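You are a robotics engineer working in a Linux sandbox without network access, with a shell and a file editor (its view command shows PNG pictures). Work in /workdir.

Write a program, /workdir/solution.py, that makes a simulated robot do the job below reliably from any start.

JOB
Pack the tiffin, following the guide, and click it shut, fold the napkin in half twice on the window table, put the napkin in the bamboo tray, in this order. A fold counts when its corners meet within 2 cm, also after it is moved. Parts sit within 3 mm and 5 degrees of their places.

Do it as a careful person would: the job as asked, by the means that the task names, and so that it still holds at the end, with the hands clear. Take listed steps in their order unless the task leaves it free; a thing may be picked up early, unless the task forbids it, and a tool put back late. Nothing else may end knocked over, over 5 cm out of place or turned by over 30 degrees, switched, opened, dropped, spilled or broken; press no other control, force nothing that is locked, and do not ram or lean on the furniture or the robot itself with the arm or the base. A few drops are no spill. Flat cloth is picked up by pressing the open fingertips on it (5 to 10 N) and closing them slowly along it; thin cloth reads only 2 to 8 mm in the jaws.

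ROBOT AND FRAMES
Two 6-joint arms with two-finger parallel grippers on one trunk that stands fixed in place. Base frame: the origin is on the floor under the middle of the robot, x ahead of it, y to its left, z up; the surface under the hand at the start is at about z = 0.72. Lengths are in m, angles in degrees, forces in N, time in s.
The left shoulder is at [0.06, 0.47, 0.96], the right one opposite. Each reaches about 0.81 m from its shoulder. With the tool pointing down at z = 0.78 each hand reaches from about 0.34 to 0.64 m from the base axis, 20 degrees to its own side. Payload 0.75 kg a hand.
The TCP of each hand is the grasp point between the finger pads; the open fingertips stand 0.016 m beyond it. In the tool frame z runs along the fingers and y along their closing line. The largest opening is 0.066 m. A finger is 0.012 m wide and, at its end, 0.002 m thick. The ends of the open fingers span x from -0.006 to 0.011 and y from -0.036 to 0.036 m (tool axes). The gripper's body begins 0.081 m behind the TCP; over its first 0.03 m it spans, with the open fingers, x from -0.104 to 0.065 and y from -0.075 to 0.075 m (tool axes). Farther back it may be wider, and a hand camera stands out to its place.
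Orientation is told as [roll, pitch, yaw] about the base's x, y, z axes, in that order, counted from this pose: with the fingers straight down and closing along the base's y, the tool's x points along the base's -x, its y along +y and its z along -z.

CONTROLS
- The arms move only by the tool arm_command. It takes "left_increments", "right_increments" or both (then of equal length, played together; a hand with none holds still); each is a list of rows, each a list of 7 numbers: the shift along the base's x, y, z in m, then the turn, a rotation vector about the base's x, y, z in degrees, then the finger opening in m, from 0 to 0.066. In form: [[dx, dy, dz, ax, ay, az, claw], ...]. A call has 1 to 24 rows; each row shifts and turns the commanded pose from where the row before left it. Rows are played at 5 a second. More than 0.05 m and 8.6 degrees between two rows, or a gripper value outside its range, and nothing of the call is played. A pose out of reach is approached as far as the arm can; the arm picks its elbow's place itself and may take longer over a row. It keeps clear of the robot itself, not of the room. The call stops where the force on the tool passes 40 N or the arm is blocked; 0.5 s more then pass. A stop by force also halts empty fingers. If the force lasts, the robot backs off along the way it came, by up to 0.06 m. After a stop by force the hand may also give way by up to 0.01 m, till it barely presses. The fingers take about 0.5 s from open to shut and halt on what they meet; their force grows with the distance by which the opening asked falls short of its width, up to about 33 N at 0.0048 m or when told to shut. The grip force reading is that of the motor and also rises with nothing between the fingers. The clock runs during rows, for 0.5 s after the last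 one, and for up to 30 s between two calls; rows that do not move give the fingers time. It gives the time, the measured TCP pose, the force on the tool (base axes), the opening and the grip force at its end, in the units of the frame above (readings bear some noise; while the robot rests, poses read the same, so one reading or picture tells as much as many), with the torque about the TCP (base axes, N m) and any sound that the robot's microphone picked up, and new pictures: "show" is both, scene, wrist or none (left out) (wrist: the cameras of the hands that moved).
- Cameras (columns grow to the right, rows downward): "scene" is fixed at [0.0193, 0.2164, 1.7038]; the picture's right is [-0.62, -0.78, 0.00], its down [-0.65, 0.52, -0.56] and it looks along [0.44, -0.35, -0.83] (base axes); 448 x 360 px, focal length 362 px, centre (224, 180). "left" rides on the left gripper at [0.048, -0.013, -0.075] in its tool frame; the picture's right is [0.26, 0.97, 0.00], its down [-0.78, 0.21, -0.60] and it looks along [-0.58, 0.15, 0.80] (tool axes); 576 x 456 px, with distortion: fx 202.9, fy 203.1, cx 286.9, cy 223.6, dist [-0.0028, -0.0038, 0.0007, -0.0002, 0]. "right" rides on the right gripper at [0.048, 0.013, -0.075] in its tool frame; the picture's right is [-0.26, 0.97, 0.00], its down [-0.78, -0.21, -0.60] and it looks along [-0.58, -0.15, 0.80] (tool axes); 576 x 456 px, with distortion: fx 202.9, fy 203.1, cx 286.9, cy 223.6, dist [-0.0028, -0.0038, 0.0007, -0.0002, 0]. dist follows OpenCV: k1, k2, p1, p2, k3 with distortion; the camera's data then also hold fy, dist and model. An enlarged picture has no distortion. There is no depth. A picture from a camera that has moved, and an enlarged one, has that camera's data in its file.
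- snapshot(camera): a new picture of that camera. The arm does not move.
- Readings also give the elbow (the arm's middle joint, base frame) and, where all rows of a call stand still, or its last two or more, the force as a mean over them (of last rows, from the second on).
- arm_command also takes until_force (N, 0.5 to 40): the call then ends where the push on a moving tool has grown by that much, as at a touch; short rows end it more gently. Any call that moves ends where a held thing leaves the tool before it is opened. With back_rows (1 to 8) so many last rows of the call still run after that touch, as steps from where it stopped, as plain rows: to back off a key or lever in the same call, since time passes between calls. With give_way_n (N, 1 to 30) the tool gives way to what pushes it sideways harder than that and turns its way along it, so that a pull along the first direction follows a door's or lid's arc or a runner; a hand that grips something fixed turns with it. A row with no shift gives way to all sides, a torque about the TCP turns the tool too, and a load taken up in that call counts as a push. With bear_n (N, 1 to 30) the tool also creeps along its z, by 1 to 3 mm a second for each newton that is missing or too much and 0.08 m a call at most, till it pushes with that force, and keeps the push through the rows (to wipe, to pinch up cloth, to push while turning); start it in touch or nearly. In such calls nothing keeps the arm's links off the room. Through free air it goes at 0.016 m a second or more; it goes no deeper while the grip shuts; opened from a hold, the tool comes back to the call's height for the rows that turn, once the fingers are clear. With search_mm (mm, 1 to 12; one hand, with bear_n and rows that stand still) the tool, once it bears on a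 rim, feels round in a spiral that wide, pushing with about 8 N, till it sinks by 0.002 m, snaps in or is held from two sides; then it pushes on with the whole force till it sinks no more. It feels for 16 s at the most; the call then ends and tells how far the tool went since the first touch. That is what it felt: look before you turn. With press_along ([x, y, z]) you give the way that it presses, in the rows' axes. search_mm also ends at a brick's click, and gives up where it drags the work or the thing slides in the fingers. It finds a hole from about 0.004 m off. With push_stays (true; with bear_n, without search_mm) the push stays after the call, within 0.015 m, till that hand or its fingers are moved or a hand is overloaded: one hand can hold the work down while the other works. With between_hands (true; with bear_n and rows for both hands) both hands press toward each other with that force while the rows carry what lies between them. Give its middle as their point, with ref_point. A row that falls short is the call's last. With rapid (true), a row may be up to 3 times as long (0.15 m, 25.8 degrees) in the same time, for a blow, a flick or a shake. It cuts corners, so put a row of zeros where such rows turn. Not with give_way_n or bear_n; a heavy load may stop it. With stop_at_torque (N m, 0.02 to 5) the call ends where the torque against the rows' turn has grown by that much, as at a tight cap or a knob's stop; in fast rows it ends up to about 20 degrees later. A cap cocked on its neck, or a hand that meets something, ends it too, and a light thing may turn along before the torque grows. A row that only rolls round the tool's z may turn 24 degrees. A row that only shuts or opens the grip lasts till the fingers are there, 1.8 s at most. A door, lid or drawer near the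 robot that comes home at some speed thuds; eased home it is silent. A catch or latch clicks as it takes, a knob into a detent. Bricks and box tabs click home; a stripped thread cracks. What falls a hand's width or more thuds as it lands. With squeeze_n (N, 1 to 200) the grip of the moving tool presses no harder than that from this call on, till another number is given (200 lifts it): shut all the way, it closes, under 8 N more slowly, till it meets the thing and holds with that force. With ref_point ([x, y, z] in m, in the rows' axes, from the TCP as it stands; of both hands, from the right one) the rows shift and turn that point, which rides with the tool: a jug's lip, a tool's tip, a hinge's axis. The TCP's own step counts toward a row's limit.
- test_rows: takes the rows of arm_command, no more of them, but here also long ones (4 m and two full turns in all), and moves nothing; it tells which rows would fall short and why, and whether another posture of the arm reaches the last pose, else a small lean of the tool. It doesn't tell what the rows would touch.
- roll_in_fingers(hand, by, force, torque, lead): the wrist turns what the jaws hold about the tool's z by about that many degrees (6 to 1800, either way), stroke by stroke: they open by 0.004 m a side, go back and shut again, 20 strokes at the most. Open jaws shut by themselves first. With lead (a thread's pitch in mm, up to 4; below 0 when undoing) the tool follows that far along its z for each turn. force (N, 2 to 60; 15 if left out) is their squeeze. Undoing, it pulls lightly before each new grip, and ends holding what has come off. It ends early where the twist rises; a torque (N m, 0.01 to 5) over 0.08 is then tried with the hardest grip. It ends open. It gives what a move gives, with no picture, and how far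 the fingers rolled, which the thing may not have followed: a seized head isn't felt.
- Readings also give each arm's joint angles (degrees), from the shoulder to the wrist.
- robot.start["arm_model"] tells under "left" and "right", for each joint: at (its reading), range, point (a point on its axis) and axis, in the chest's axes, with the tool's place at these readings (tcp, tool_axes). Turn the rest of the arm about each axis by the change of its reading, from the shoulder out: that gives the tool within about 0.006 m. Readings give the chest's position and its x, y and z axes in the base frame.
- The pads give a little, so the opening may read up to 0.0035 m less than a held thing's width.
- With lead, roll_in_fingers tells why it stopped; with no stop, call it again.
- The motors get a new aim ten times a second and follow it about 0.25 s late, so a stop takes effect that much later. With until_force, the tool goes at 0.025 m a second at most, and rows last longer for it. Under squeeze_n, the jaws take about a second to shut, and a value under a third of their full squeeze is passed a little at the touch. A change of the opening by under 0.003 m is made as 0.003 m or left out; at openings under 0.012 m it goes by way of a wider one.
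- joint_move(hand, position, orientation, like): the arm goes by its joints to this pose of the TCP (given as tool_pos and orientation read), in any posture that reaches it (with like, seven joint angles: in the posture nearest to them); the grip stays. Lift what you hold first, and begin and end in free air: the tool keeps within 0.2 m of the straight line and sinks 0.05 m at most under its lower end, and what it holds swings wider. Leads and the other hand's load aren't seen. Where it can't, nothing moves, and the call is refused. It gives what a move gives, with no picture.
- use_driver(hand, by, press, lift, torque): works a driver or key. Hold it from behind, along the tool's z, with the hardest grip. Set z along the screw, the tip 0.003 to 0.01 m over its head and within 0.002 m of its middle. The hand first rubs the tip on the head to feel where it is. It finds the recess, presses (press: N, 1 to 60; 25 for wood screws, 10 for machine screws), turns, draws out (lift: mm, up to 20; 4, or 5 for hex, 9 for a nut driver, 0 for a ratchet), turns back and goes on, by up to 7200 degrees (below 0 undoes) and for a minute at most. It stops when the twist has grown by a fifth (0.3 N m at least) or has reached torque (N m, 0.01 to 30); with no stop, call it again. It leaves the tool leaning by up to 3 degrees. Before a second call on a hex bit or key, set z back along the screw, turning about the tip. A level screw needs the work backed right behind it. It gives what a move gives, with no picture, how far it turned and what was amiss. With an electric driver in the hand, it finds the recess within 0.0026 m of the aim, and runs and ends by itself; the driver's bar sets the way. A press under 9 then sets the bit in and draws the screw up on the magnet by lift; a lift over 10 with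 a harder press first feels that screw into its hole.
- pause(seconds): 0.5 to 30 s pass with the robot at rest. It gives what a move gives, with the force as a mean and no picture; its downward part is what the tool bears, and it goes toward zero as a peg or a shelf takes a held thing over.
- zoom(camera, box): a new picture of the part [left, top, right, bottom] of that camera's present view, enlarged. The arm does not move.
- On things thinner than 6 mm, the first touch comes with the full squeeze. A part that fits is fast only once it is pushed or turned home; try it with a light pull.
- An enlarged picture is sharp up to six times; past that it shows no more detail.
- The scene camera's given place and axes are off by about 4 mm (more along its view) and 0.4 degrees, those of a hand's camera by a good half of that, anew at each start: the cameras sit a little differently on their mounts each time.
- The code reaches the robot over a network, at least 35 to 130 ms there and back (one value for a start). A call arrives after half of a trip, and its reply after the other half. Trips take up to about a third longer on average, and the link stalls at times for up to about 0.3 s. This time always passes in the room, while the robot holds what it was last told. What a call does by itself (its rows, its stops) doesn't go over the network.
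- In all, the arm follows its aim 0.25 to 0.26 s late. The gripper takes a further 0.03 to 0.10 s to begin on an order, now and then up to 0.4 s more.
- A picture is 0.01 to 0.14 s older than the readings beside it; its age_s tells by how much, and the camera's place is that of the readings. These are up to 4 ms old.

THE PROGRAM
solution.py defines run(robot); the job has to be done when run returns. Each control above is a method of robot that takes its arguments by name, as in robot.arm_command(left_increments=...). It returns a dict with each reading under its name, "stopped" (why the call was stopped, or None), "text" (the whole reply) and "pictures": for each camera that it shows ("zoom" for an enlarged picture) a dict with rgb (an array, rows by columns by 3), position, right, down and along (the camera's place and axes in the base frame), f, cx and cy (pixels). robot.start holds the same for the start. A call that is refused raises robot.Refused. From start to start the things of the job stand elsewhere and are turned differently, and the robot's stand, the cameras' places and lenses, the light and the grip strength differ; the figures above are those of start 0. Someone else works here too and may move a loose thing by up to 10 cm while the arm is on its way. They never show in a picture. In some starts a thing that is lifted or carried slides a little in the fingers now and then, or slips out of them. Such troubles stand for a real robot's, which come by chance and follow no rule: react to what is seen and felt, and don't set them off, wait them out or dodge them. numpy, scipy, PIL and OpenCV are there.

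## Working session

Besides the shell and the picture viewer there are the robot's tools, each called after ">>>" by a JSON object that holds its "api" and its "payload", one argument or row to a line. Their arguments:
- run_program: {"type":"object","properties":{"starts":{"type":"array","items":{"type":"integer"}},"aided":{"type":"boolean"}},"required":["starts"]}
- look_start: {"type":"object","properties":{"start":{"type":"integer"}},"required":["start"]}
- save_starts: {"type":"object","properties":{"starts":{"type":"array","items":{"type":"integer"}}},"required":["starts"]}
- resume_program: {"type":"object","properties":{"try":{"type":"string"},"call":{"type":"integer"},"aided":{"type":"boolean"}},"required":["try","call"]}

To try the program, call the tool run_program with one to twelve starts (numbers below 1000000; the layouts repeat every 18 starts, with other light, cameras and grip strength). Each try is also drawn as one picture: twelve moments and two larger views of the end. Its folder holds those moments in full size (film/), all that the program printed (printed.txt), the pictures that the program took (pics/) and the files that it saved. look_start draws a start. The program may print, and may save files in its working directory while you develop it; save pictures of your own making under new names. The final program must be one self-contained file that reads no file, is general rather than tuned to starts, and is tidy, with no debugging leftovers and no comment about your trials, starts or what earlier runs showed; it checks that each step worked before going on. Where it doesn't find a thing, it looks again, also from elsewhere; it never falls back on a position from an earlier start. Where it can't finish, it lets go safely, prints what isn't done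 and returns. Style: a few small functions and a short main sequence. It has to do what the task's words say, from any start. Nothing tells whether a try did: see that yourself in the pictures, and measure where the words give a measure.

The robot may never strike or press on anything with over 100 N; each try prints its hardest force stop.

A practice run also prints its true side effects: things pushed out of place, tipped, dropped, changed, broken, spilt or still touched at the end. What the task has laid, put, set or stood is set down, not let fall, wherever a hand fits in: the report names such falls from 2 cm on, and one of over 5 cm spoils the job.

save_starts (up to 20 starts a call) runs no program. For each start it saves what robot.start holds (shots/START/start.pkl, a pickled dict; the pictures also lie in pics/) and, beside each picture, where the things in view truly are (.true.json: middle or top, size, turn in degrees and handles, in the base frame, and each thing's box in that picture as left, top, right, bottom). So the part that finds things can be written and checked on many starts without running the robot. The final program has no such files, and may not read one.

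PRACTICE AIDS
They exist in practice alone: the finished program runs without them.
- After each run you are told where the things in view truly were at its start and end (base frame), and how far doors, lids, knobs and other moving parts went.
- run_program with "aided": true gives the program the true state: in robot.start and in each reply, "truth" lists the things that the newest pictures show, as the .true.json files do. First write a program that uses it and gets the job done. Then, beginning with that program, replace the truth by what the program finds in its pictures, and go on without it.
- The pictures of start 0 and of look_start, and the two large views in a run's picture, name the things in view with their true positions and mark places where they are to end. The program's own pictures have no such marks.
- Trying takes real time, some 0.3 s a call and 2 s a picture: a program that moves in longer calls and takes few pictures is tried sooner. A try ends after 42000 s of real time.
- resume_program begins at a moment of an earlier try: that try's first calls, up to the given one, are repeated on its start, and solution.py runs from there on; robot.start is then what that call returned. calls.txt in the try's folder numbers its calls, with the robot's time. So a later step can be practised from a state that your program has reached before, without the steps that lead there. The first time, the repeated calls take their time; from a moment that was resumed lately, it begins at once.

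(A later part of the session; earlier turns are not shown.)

View /workdir/a.png

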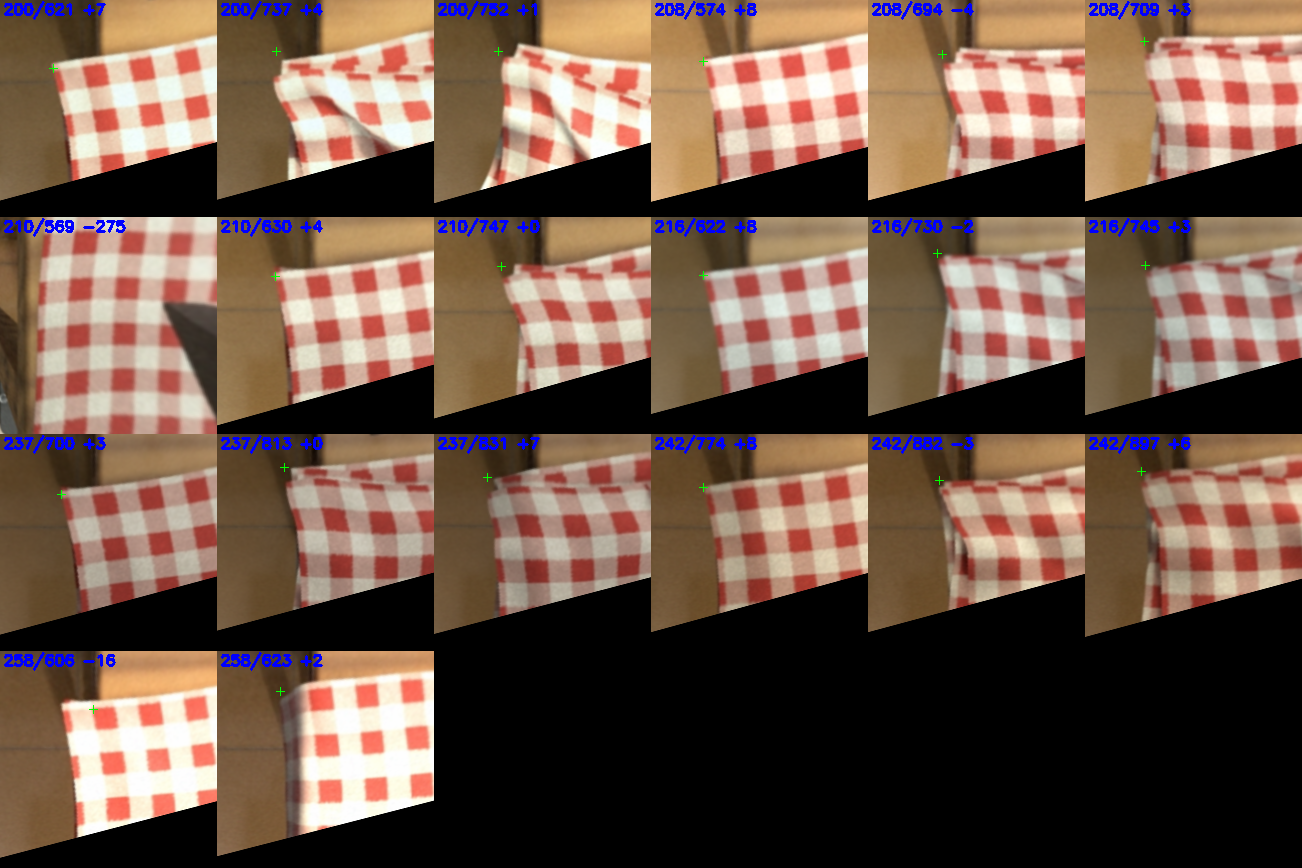

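```bash
cd /workdir; cat > an95.py <<'E'
from napviews import *
import off,os
def profile(view,point,outward):
    steps, across = np.arange(-0.045, 0.045, 0.001), np.arange(-0.021, 0.021, 0.001)
    red, seen = redness(view, point, outward, steps, across)
    grid = at(point, TABLE_Z + 0.001) + steps[:, None, None] * outward + across[:, None] * np.cross(UP, outward)
    return red,seen,sample(view.rgb,view.project(grid))
def one(name):
    board,V=views(name); out=[]; k=0
    for v in V:
        if 'left' in v.tag and v.tip[1]>.29 and abs(v.tip[2]-.795)<.015:
            goal=at(v.tip,TABLE_Z); k+=1
            try: c,w=find_corner(v,goal,np.radians(-87),-1)
            except Mishap: continue
            o=-heading(w),heading(w+np.pi/2)
            out+=[(name[-3:],v.n,'end%d'%min(k,2),profile(v,c-.026*o[1],o[0])),(name[-3:],v.n,'side%d'%min(k,2),profile(v,c-.026*o[0],o[1]))]
        if 'right' in v.tag and k and v.tip[2]<.81 and v.tip[1]>0:
            way=SECOND_WAY; spot=v.tip-.035*heading(way)
            out.append((name[-3:],v.n,'hem',profile(v,beside(spot,way,0,-.014),-heading(way))))
    return out
with Pool(2) as p: R=sum(p.map(one,sorted(f[:-4] for f in os.listdir('nv')),1),[])
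pickle.dump(R,open('prof.pkl','wb')); print(len(R))
E
rm slid.pkl; OMP_NUM_THREADS=1 python3 an95.py; cat > an96.py <<'E'
import pickle,numpy as np,cv2
R=pickle.load(open('prof.pkl','rb'))
def score(red,seen,rgb,new):
    red, count = np.minimum(red, 0.12), seen.sum(1, keepdims=True) + 1e-6
    pattern = (np.abs(red - (red * seen).sum(1, keepdims=True) / count) * seen / count).sum(1)
    clear = count[:, 0] > 26
    glare=np.median(rgb.min(2),1)>200
    return np.cumsum(clear * np.clip(pattern - 0.018, -0.005*(1-new*glare), 0.008))
rows=[]
for name,n,kind,P in R:
    a,b=score(*P,0),score(*P,1); i,j=a.argmax(),b.argmax()
    mg=lambda s,i: 1e3*(s[i]-s[:max(1,i-10)].max())
    rows.append((mg(a,i)*(1 if abs(i-j)<3 else -1),mg(b,j),name,n,kind,i,j,P))
rows.sort(key=lambda r:r[0]); ims=[]
for r in rows[:36]:
    im=cv2.resize(np.uint8(r[-1][2].clip(0,255)),None,fx=2.6,fy=2.6)
    cv2.line(im,(0,int(r[5]*2.6)),(30,int(r[5]*2.6)),(0,0,255),1); cv2.line(im,(75,int(r[6]*2.6)),(110,int(r[6]*2.6)),(0,255,0),1)
    cv2.putText(im,'%s %s'%(r[2],r[4]),(2,212),0,.42,(0,255,255),1); cv2.putText(im,'%d > %d'%r[:2],(2,228),0,.42,(0,255,255),1); ims.append(im)
cv2.imwrite('a.png',np.vstack([np.hstack(ims[i:i+12]) for i in range(0,36,12)])[...,::-1])
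print('brightest non-cloth min-channel',sorted([(int(np.median(r[-1][2].min(2),1)[r[6]+8:].max()),r[2],r[4]) for r in rows if r[6]<78])[-6:])
E
python3 an96.py
```

```text
307
brightest non-cloth min-channel [(105, '223', 'end2'), (109, '212', 'end1'), (110, '212', 'end2'), (112, '208', 'end1'), (112, '258', 'side1'), (118, '216', 'side2')]
```

View /workdir/a.png

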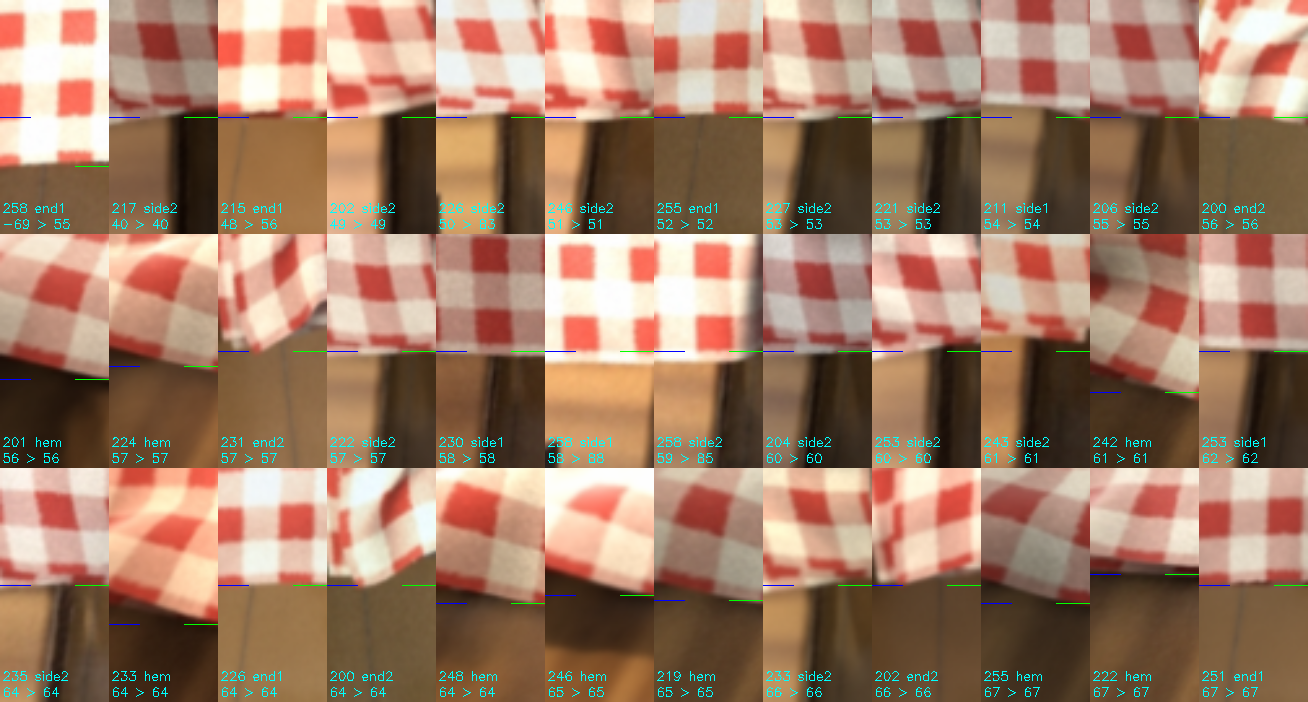

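```bash
cd /workdir && cp src/70_napkin.py old/70_napkin_T.py && python3 - <<'E'
s=open('src/70_napkin.py').read()
s=s.replace('''    """How red the table looks, and whether it is seen, on a grid of steps ahead of a point and across."""''','''    """How red the table looks, whether it is seen, and whether it glares white, on a grid of steps ahead of a point and across."""''')
s=s.replace("sample(view.free, pixels) > 0.5\n\n\ndef stripes","sample(view.free, pixels) > 0.5, rgb.min(2) > 190\n\n\ndef stripes")
s=s.replace("red, seen = redness(view, point, ahead, steps, across)","red, seen, _ = redness(view, point, ahead, steps, across)")
s=s.replace("red, seen = redness(view, point, heading(0), steps, steps)","red, seen, _ = redness(view, point, heading(0), steps, steps)")
s=s.replace("red, seen = redness(view, point, outward, steps, across)","red, seen, white = redness(view, point, outward, steps, across)")
s=s.replace("""    clear = count[:, 0] > 26
    last = np.cumsum(clear * np.clip(pattern - 0.018, -0.005, 0.008)).argmax()""","""    clear, least = count[:, 0] > 26, np.where(white.mean(1) > 0.6, 0.001, -0.005)   # glare blanks the pale stripes
    last = np.cumsum(clear * np.clip(pattern - 0.018, least, 0.008)).argmax()""")
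open('src/70_napkin.py','w').write(s)
E
diff old/70_napkin_T.py src/70_napkin.py | grep -c '^>'; ./build.sh
cat > an97.py <<'E'
from napviews import *
rows=[]
for name in sys.argv[1:]:
    board,V=views(name); k=[i for i,v in enumerate(V) if 'right' in v.tag and v.tip[2]<.81 and v.tip[1]>.05][-1]
    ims=[cv2.resize(np.uint8(V[k].rgb.clip(0,255))[:300,:420],(336,240))]
    for v in V[k+1:k+3]: ims.append(cv2.resize(np.uint8(v.rgb.clip(0,255))[:280,:392],(336,240)))
    ims.append(cv2.resize(np.uint8(V[k+6].rgb.clip(0,255))[:200,60:340],(336,240)))
    im=np.hstack(ims); cv2.putText(im,name[-3:],(3,230),0,.6,(0,255,255),2); rows.append(im)
cv2.imwrite('a.png',np.vstack(rows)[...,::-1])
E
python3 an97.py 198_start257 193_start231 181_start220 198_start251 198_start249
```

```text
7
```

View /workdir/a.png

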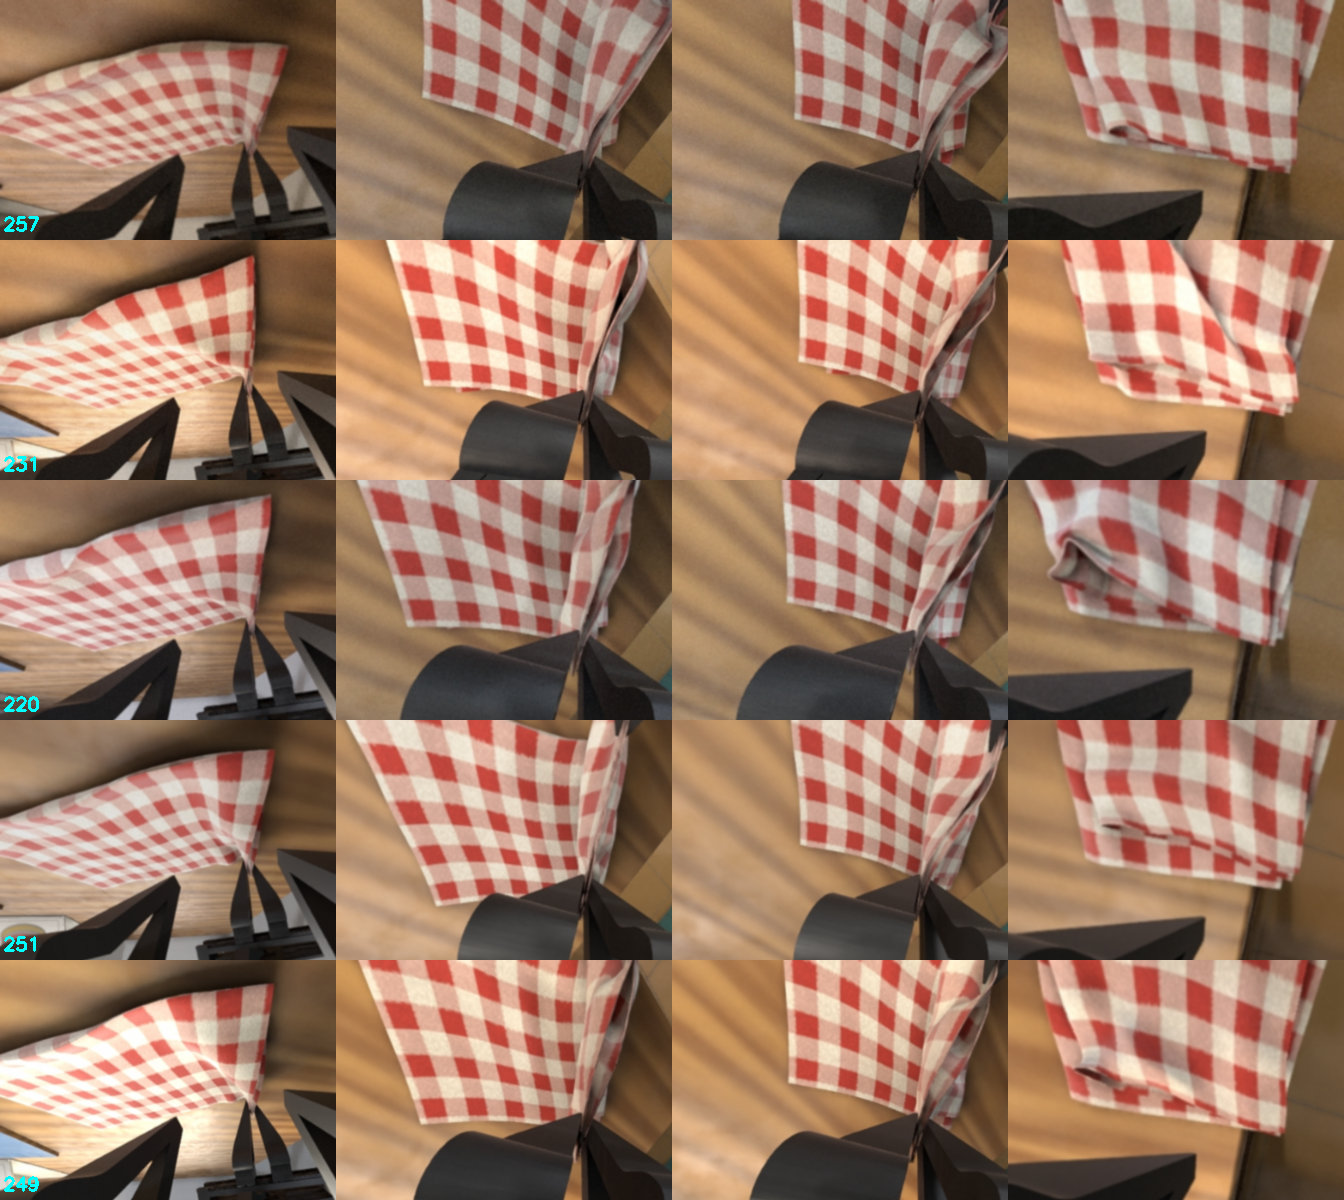

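```bash
cd /workdir && cat t82.py; cat k.txt; cat > callof.py <<'E'
import glob,sys
for name in sys.argv[1:]:
    P=sorted((int(f.split('/')[-1].split('_')[0]),f.split('_')[-1][0]) for f in glob.glob('runs/%s/pics/*.png'%name)); P=[p for p in P if p[0]>0]
    S=[l.split()[0] for l in open('runs/%s/calls.txt'%name) if 'snapshot' in l]
    print(name,' '.join('%d%s=%s'%(*p,s) for p,s in list(zip(P,S))[-14:]))
E
python3 callof.py 181_start220 193_start231 198_start257
```

```text
TAUT,FORCE,ROWS,PRE=0,4,6,0
def run(robot):
    F=open('/workdir/from.txt').read().strip(); d=resumed(robot,F); L,R=d.L,d.R; left,right=L,R; R.opening=.04; print(TAUT,FORCE,ROWS,PRE,end=': ')
    def log():
        d.look(R); c=corners(d); a=unit(at(c[2]-c[3],0)); print('%d/%d/%d'%(mm(a@(c[1]-c[2])),mm(a@(R.tip-mine(d,c[2]))),mm(gap(L.tip,R.tip))),end=' ')
    near=d.board[0]-TABLE_EDGE; goal=beside(np.array([max(near + 0.02, 0.295), 0.108, 0]), SECOND_WAY, 0, -NAPKIN / 2)
    ends = {right: (beside(goal, SECOND_WAY, 0.23, 0.075), hand_pose(np.pi / 2, 0.1, np.pi / 2)),
            left: (beside(goal, SECOND_WAY, STUB, INSET), hand_pose(SECOND_WAY + np.pi / 2, 0.25, SECOND_WAY))}
    if PRE: play({R:[[0]*6+[.04]]*6},**dict(PRESS,bear_n=PRE)); print("z",mm(R.tip[2],1),end=" ")
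    starts = {arm: (arm.tip, arm.rot) for arm in ends}
    for shares in zip((0.25, 0.5, 0.75, 1, 1),(.25-TAUT,.5-TAUT,.75-TAUT,1-TAUT,1)):
        rows = {}
        for share,(arm, (tip, rot)) in zip(shares,starts.items()):
            pos, rot = tip_pose(tip + share * (ends[arm][0] - tip), turn(share * turn_between(rot, ends[arm][1])) @ rot)
            rows[arm] = [[*at(pos - arm.pos, 0) / ROWS, *np.degrees(turn_between(arm.rot, rot)) / ROWS, arm.opening]] * ROWS
        play(rows, **dict(PRESS,bear_n=FORCE)); log()
1181_start220 559l=512 561l=514 564l=516 566l=518 587l=539 631r=581 654l=603 657l=606 659l=608 677l=626 680l=628 697l=645 726r=672 739r=685
193_start231 650l=598 652l=600 654l=602 656l=604 677l=624 724r=670 749l=694 753l=698 755l=700 774l=718 776l=720 797l=741 829r=771 843r=785
198_start257 625l=576 627l=578 629l=580 631l=582 652l=602 694r=642 717l=665 722l=670 726l=673 743l=690 745l=692 765l=711 791r=736 803r=748
```

```bash
cd /workdir && for a in "181_start220 539 581" "193_start231 624 670" "198_start257 602 642"; do set -- $a; sed -n "$2,$3p" runs/$1/calls.txt | awk '{printf "%s:%.1f ", $1, $2-p; p=$2}'; echo; done; grep -n "def resumed" -A8 t_h.py; cat > t84.py <<'E'
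exec(open('/workdir/var.txt').read())
def run(robot):
    F=open('/workdir/from.txt').read().strip(); d=Dev(robot,'/workdir/runs/'+F+'/state.pkl'); left,right=L,R=d.L,d.R; L.opening=0; globals().update(DEBUG=lambda *a:None); print(INW,WIDE,end=': ')
    def log(tag=''):
        d.look(R); c=corners(d); a=unit(at(c[2]-c[3],0)); b=np.cross(UP,a); print(tag+'%d,%d'%(mm(a@(c[1]-c[2])),mm(b@(c[1]-c[2]))),end=' '); return mm([a@(R.tip-mine(d,c[2])),b@(R.tip-mine(d,c[2]))]),mm(mine(d,c[2])[:2])
    way=np.radians(-87); d.look(L); corner=beside(L.tip,way,-STUB-.015,-INSET)
    near=d.board[0]-TABLE_EDGE; goal=beside(np.array([max(near + 0.02, 0.295), 0.108, 0]), SECOND_WAY, 0, -NAPKIN / 2)
    right.opening = WIDE
    if not PRESSED:
        pos, rot = right.reaching(beside(corner, way, 0.23, INW), hand_pose(way + np.radians(150)))
        right.move(*right.reaching(pos + 0.12 * UP, rot)); log('before ')
        press_on({right: (pos, rot)}, LIGHT_PRESS)
    print(log('on '),end=' ')
    ends = {right: (beside(goal, SECOND_WAY, 0.23, INW), hand_pose(np.pi / 2, 0.1, np.pi / 2)),
            left: (beside(goal, SECOND_WAY, STUB, INSET), hand_pose(SECOND_WAY + np.pi / 2, 0.25, SECOND_WAY))}
    starts = {arm: (arm.tip, arm.rot) for arm in ends}
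    for share in (0.25, 0.5, 0.75, 1, 1):
        rows = {}
        for arm, (tip, rot) in starts.items():
            pos, rot = tip_pose(tip + share * (ends[arm][0] - tip), turn(share * turn_between(rot, ends[arm][1])) @ rot)
            rows[arm] = [[*at(pos - arm.pos, 0) / 6, *np.degrees(turn_between(arm.rot, rot)) / 6, arm.opening]] * 6
        play(rows, **LIGHT_PRESS); r=log()
    print(r); lift_off([right], 0.016); lift_off([left], 0.006); right.move(*right.reaching(right.tip + 0.07 * UP, right.rot)); log('off ')
E
for n in 193_start231 198_start257; do OMP_NUM_THREADS=1 python3 mkstate.py $n >/dev/null & done; wait
```

```text
539:662.1 540:5.4 541:2.3 542:1.2 543:0.8 544:2.0 545:0.8 546:1.8 547:0.8 548:0.8 549:3.2 550:3.7 551:1.5 552:1.0 553:0.8 554:0.8 555:0.9 556:0.9 557:0.7 558:0.8 559:2.4 560:1.2 561:1.2 562:1.2 563:2.0 564:1.8 565:1.8 566:1.7 567:1.9 568:0.7 569:0.8 570:0.8 571:0.9 572:0.7 573:0.8 574:0.9 575:0.8 576:0.8 577:0.8 578:1.2 579:1.5 580:5.2 581:0.1 
624:763.6 625:5.6 626:1.6 627:1.2 628:0.8 629:0.9 630:2.0 631:0.9 632:0.8 633:2.0 634:1.0 635:0.8 636:3.3 637:3.9 638:1.6 639:0.9 640:0.8 641:0.9 642:0.8 643:0.9 644:0.9 645:0.8 646:1.0 647:1.0 648:2.4 649:1.2 650:1.2 651:1.2 652:1.8 653:1.8 654:1.9 655:1.9 656:1.8 657:0.8 658:0.8 659:1.0 660:0.8 661:0.8 662:0.8 663:0.8 664:0.8 665:0.9 666:0.8 667:1.2 668:1.4 669:5.3 670:0.1 
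602:715.6 603:5.4 604:2.4 605:1.2 606:0.7 607:2.0 608:0.8 609:0.8 610:1.9 611:1.0 612:0.8 613:3.1 614:3.7 615:1.6 616:0.9 617:0.7 618:0.8 619:2.4 620:1.2 621:1.1 622:1.2 623:1.2 624:1.7 625:1.9 626:1.8 627:1.7 628:1.8 629:0.8 630:0.7 631:0.9 632:0.7 633:0.8 634:0.8 635:0.9 636:0.7 637:0.8 638:0.8 639:1.1 640:1.4 641:5.2 642:0.1 
63:def resumed(robot,folder):
64-    import glob
65-    VAR=eval(open('/workdir/var.txt').read()); k=int(open('/workdir/k.txt').read()); open('/workdir/k.txt','w').write(str(k+1)); V=VAR[k%len(VAR)]; globals().update(V)
66-    r=robot.snapshot(camera='scene'); f='/workdir/runs/%s/state.pkl'%globals().get('FROM',folder)
67-    d=Dev(robot,f); d.note(r); hooks(d)
68-    for A in (d.L,d.R): A.opening=A.width*(A.width>.005)
69-    return d
```

```bash
cd /workdir && python3 - <<'E'
s=open('t84.py').read()
s=s.replace("exec(open('/workdir/var.txt').read())","INW,WIDE,PRESSED=.075,.04,0").replace("F=open('/workdir/from.txt').read().strip(); d=Dev(robot,'/workdir/runs/'+F+'/state.pkl');","d=resumed(robot,'');")
open('t84.py','w').write(s)
open('var.txt','w').write(repr([dict(FROM='198_start257',PRESSED=1),dict(FROM='193_start231',PRESSED=1)])); open('k.txt','w').write('0')
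E
cat t_common.py t_h.py t_tif.py t84.py > t.py; ./build.sh t.py
```

```text
(no output)
```

>>> {"api": "resume_program", "payload": {
  "try": "198_start257",
  "call": 623,
  "aided": true
}}

```text
start 257: the program ran to its end; ended at 769 s after 25 calls; force stops 0; side effects: tf napkin is still touched; picture: runs/199_start257/film.png
truly, at the start (base frame, m): yellow rice tin middle [0.549, -0.444, 0.752], turned -105.0 degrees; roti roll middle [0.294, -0.465, 0.739], turned 0.0 degrees; roti roll middle [0.353, -0.445, 0.739], turned -95.0 degrees; roti roll middle [0.414, -0.465, 0.739], turned 0.0 degrees; laddoo sweet middle [0.514, -0.217, 0.747], turned 164.0 degrees; laddoo sweet middle [0.501, -0.33, 0.747], turned -90.0 degrees; laddoo sweet middle [0.569, -0.255, 0.747], turned -90.0 degrees; laddoo sweet middle [0.599, -0.312, 0.747], turned -76.0 degrees; red tiffin tin middle [0.335, -0.602, 0.752], turned -90.0 degrees; green tiffin tin middle [0.42, -0.728, 0.755], turned -90.0 degrees; tiffin lid middle [0.52, -0.615, 0.744], turned -90.0 degrees; napkin middle [0.371, 0.098, 0.72], its own corners [[0.254, 0.249, 0.721], [0.221, -0.009, 0.721], [0.481, -0.046, 0.721], [0.514, 0.212, 0.722]], 100% lying open; tray top [0.367, -0.292, 0.733], turned -90.0 degrees; bamboo tray middle [0.367, -0.292, 0.739], turned -90.0 degrees; blue board middle [0.435, -0.49, 0.724], turned -90.0 degrees
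truly, at the end (base frame, m): yellow rice tin middle [0.55, -0.445, 0.752], turned -105.0 degrees; red tiffin tin middle [0.55, -0.445, 0.792], turned -91.0 degrees; green tiffin tin middle [0.55, -0.445, 0.835], turned -90.0 degrees; tiffin lid middle [0.55, -0.445, 0.871], turned -90.0 degrees; napkin middle [0.409, 0.04, 0.724], its own corners [[0.41, 0.158, 0.753], [0.512, -0.022, 0.721], [0.529, -0.041, 0.721], [0.413, 0.158, 0.752]], 50% lying open; tray top [0.367, -0.292, 0.733], turned -90.0 degrees; bamboo tray middle [0.367, -0.292, 0.739], turned -90.0 degrees; blue board middle [0.435, -0.49, 0.724], turned -90.0 degrees
0.075 0.04: on -2,-3 ([-27, -79], [421, 64]) -4,-3 -7,-4 -20,-5 -28,-6 -28,-6 ([-25, -77], [538, -52])
off -25,-5
```

>>> {"api": "resume_program", "payload": {
  "try": "193_start231",
  "call": 651,
  "aided": true
}}

```text
start 231: the program ran to its end; ended at 824 s after 25 calls; force stops 0; side effects: tf napkin is still touched; picture: runs/200_start231/film.png
truly, at the start (base frame, m): yellow rice tin middle [0.58, -0.415, 0.752], turned -90.0 degrees; roti roll middle [0.344, -0.415, 0.739], turned 0.0 degrees; roti roll middle [0.404, -0.443, 0.739], turned 84.0 degrees; roti roll middle [0.464, -0.415, 0.739], turned 0.0 degrees; laddoo sweet middle [0.631, -0.101, 0.737], turned -37.0 degrees; laddoo sweet middle [0.551, -0.28, 0.747], turned -90.0 degrees; laddoo sweet middle [0.547, -0.199, 0.747], turned -94.0 degrees; laddoo sweet middle [0.606, -0.213, 0.747], turned -109.0 degrees; red tiffin tin middle [0.385, -0.552, 0.752], turned -90.0 degrees; green tiffin tin middle [0.47, -0.678, 0.755], turned -90.0 degrees; tiffin lid middle [0.57, -0.565, 0.744], turned -90.0 degrees; napkin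 middle [0.506, 0.154, 0.72], its own corners [[0.379, 0.296, 0.721], [0.364, 0.037, 0.721], [0.626, 0.018, 0.721], [0.641, 0.277, 0.722]], 100% lying open; tray top [0.41, -0.215, 0.733], turned 88.0 degrees; bamboo tray middle [0.41, -0.215, 0.739], turned 88.0 degrees; blue board middle [0.485, -0.44, 0.724], turned -90.0 degrees
truly, at the end (base frame, m): yellow rice tin middle [0.582, -0.412, 0.752], turned -91.0 degrees; red tiffin tin middle [0.582, -0.412, 0.792], turned -90.0 degrees; green tiffin tin middle [0.582, -0.412, 0.835], turned -92.0 degrees; tiffin lid middle [0.582, -0.412, 0.871], turned -90.0 degrees; napkin middle [0.421, 0.032, 0.723], its own corners [[0.413, 0.158, 0.752], [0.535, -0.035, 0.721], [0.54, -0.038, 0.723], [0.412, 0.156, 0.751]], 50% lying open; tray top [0.41, -0.215, 0.733], turned 88.0 degrees; bamboo tray middle [0.41, -0.215, 0.739], turned 88.0 degrees; blue board middle [0.485, -0.44, 0.724], turned -90.0 degrees
0.075 0.04: on -1,-1 ([-30, -80], [427, 118]) -1,-1 -2,-2 -6,-1 -7,-1 -6,-2 ([-25, -80], [540, -42])
off -5,-3
```

```bash
cd /workdir && python3 - <<'E'
s=open('t84.py').read()
s=s.replace("    if not PRESSED:\n","    if not PRESSED:\n        if R.tip[2]<.73: R.opening=.04; lift_off([R],.016); R.opening=WIDE\n")
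open('t84.py','w').write(s)
open('var.txt','w').write(repr([dict(FROM='198_start257'),dict(FROM='198_start257',INW=.04,WIDE=.03),dict(FROM='193_start231',INW=.04,WIDE=.03)])); open('k.txt','w').write('0')
E
cat t_common.py t_h.py t_tif.py t84.py > t.py; ./build.sh t.py
```

```text
(no output)
```

>>> {"api": "resume_program", "payload": {
  "try": "198_start257",
  "call": 623,
  "aided": true
}}

```text
start 257: the program ran to its end; ended at 789 s after 46 calls; force stops 0; side effects: tf napkin is still touched; picture: runs/201_start257/film.png
truly, at the start (base frame, m): yellow rice tin middle [0.549, -0.444, 0.752], turned -105.0 degrees; roti roll middle [0.294, -0.465, 0.739], turned 0.0 degrees; roti roll middle [0.353, -0.445, 0.739], turned -95.0 degrees; roti roll middle [0.414, -0.465, 0.739], turned 0.0 degrees; laddoo sweet middle [0.514, -0.217, 0.747], turned 164.0 degrees; laddoo sweet middle [0.501, -0.33, 0.747], turned -90.0 degrees; laddoo sweet middle [0.569, -0.255, 0.747], turned -90.0 degrees; laddoo sweet middle [0.599, -0.312, 0.747], turned -76.0 degrees; red tiffin tin middle [0.335, -0.602, 0.752], turned -90.0 degrees; green tiffin tin middle [0.42, -0.728, 0.755], turned -90.0 degrees; tiffin lid middle [0.52, -0.615, 0.744], turned -90.0 degrees; napkin middle [0.371, 0.098, 0.72], its own corners [[0.254, 0.249, 0.721], [0.221, -0.009, 0.721], [0.481, -0.046, 0.721], [0.514, 0.212, 0.722]], 100% lying open; tray top [0.367, -0.292, 0.733], turned -90.0 degrees; bamboo tray middle [0.367, -0.292, 0.739], turned -90.0 degrees; blue board middle [0.435, -0.49, 0.724], turned -90.0 degrees
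truly, at the end (base frame, m): yellow rice tin middle [0.55, -0.445, 0.752], turned -105.0 degrees; red tiffin tin middle [0.55, -0.445, 0.792], turned -91.0 degrees; green tiffin tin middle [0.55, -0.445, 0.835], turned -90.0 degrees; tiffin lid middle [0.55, -0.445, 0.871], turned -90.0 degrees; napkin middle [0.407, 0.038, 0.724], its own corners [[0.409, 0.158, 0.752], [0.509, -0.023, 0.721], [0.522, -0.044, 0.721], [0.412, 0.158, 0.751]], 49% lying open; tray top [0.367, -0.292, 0.733], turned -90.0 degrees; bamboo tray middle [0.367, -0.292, 0.739], turned -90.0 degrees; blue board middle [0.435, -0.49, 0.724], turned -90.0 degrees
0.075 0.04: before -5,-2 on -5,-2 ([-32, -74], [421, 62]) -6,-1 -13,-3 -24,-4 -25,-5 -24,-5 ([-20, -70], [531, -53])
off -25,-1
```

>>> {"api": "resume_program", "payload": {
  "try": "198_start257",
  "call": 623,
  "aided": true
}}

```text
start 257: the program ran to its end; ended at 786 s after 41 calls; force stops 0; side effects: tf napkin is still touched; picture: runs/202_start257/film.png
truly, at the start (base frame, m): yellow rice tin middle [0.549, -0.444, 0.752], turned -105.0 degrees; roti roll middle [0.294, -0.465, 0.739], turned 0.0 degrees; roti roll middle [0.353, -0.445, 0.739], turned -95.0 degrees; roti roll middle [0.414, -0.465, 0.739], turned 0.0 degrees; laddoo sweet middle [0.514, -0.217, 0.747], turned 164.0 degrees; laddoo sweet middle [0.501, -0.33, 0.747], turned -90.0 degrees; laddoo sweet middle [0.569, -0.255, 0.747], turned -90.0 degrees; laddoo sweet middle [0.599, -0.312, 0.747], turned -76.0 degrees; red tiffin tin middle [0.335, -0.602, 0.752], turned -90.0 degrees; green tiffin tin middle [0.42, -0.728, 0.755], turned -90.0 degrees; tiffin lid middle [0.52, -0.615, 0.744], turned -90.0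 degrees; napkin middle [0.371, 0.098, 0.72], its own corners [[0.254, 0.249, 0.721], [0.221, -0.009, 0.721], [0.481, -0.046, 0.721], [0.514, 0.212, 0.722]], 100% lying open; tray top [0.367, -0.292, 0.733], turned -90.0 degrees; bamboo tray middle [0.367, -0.292, 0.739], turned -90.0 degrees; blue board middle [0.435, -0.49, 0.724], turned -90.0 degrees
truly, at the end (base frame, m): yellow rice tin middle [0.55, -0.445, 0.752], turned -105.0 degrees; red tiffin tin middle [0.55, -0.445, 0.792], turned -91.0 degrees; green tiffin tin middle [0.55, -0.445, 0.835], turned -90.0 degrees; tiffin lid middle [0.55, -0.445, 0.871], turned -90.0 degrees; napkin middle [0.406, 0.042, 0.724], its own corners [[0.41, 0.16, 0.752], [0.51, -0.023, 0.721], [0.522, -0.043, 0.721], [0.412, 0.16, 0.751]], 49% lying open; tray top [0.367, -0.292, 0.733], turned -90.0 degrees; bamboo tray middle [0.367, -0.292, 0.739], turned -90.0 degrees
0.04 0.03: before -5,-2 on -4,-2 ([-31, -38], [421, 65]) -5,-2 -20,-5 -22,-4 -27,-5 -27,-5 ([-27, -36], [532, -53])
off -23,-1
```

>>> {"api": "resume_program", "payload": {
  "try": "193_start231",
  "call": 651,
  "aided": true
}}

```text
start 231: the program ran to its end; ended at 840 s after 40 calls; force stops 0; side effects: tf napkin is still touched; picture: runs/203_start231/film.png
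truly, at the start (base frame, m): yellow rice tin middle [0.58, -0.415, 0.752], turned -90.0 degrees; roti roll middle [0.344, -0.415, 0.739], turned 0.0 degrees; roti roll middle [0.404, -0.443, 0.739], turned 84.0 degrees; roti roll middle [0.464, -0.415, 0.739], turned 0.0 degrees; laddoo sweet middle [0.631, -0.101, 0.737], turned -37.0 degrees; laddoo sweet middle [0.551, -0.28, 0.747], turned -90.0 degrees; laddoo sweet middle [0.547, -0.199, 0.747], turned -94.0 degrees; laddoo sweet middle [0.606, -0.213, 0.747], turned -109.0 degrees; red tiffin tin middle [0.385, -0.552, 0.752], turned -90.0 degrees; green tiffin tin middle [0.47, -0.678, 0.755], turned -90.0 degrees; tiffin lid middle [0.57, -0.565, 0.744], turned -90.0 degrees; napkin middle [0.506, 0.154, 0.72], its own corners [[0.379, 0.296, 0.721], [0.364, 0.037, 0.721], [0.626, 0.018, 0.721], [0.641, 0.277, 0.722]], 100% lying open; tray top [0.41, -0.215, 0.733], turned 88.0 degrees; bamboo tray middle [0.41, -0.215, 0.739], turned 88.0 degrees; blue board middle [0.485, -0.44, 0.724], turned -90.0 degrees
truly, at the end (base frame, m): yellow rice tin middle [0.582, -0.412, 0.752], turned -91.0 degrees; red tiffin tin middle [0.582, -0.412, 0.792], turned -90.0 degrees; green tiffin tin middle [0.582, -0.412, 0.835], turned -92.0 degrees; tiffin lid middle [0.582, -0.412, 0.871], turned -90.0 degrees; napkin middle [0.415, 0.039, 0.724], its own corners [[0.413, 0.157, 0.751], [0.522, -0.017, 0.721], [0.532, -0.039, 0.721], [0.412, 0.155, 0.75]], 48% lying open; tray top [0.41, -0.215, 0.733], turned 88.0 degrees; bamboo tray middle [0.41, -0.215, 0.739], turned 88.0 degrees; blue board middle [0.485, -0.44, 0.724], turned -90.0 degrees
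0.04 0.03: before 0,-1 on -1,-2 ([-32, -41], [427, 115]) -1,-1 -25,0 -29,0 -26,1 -26,0 ([-23, -38], [534, -46])
off -24,3
```

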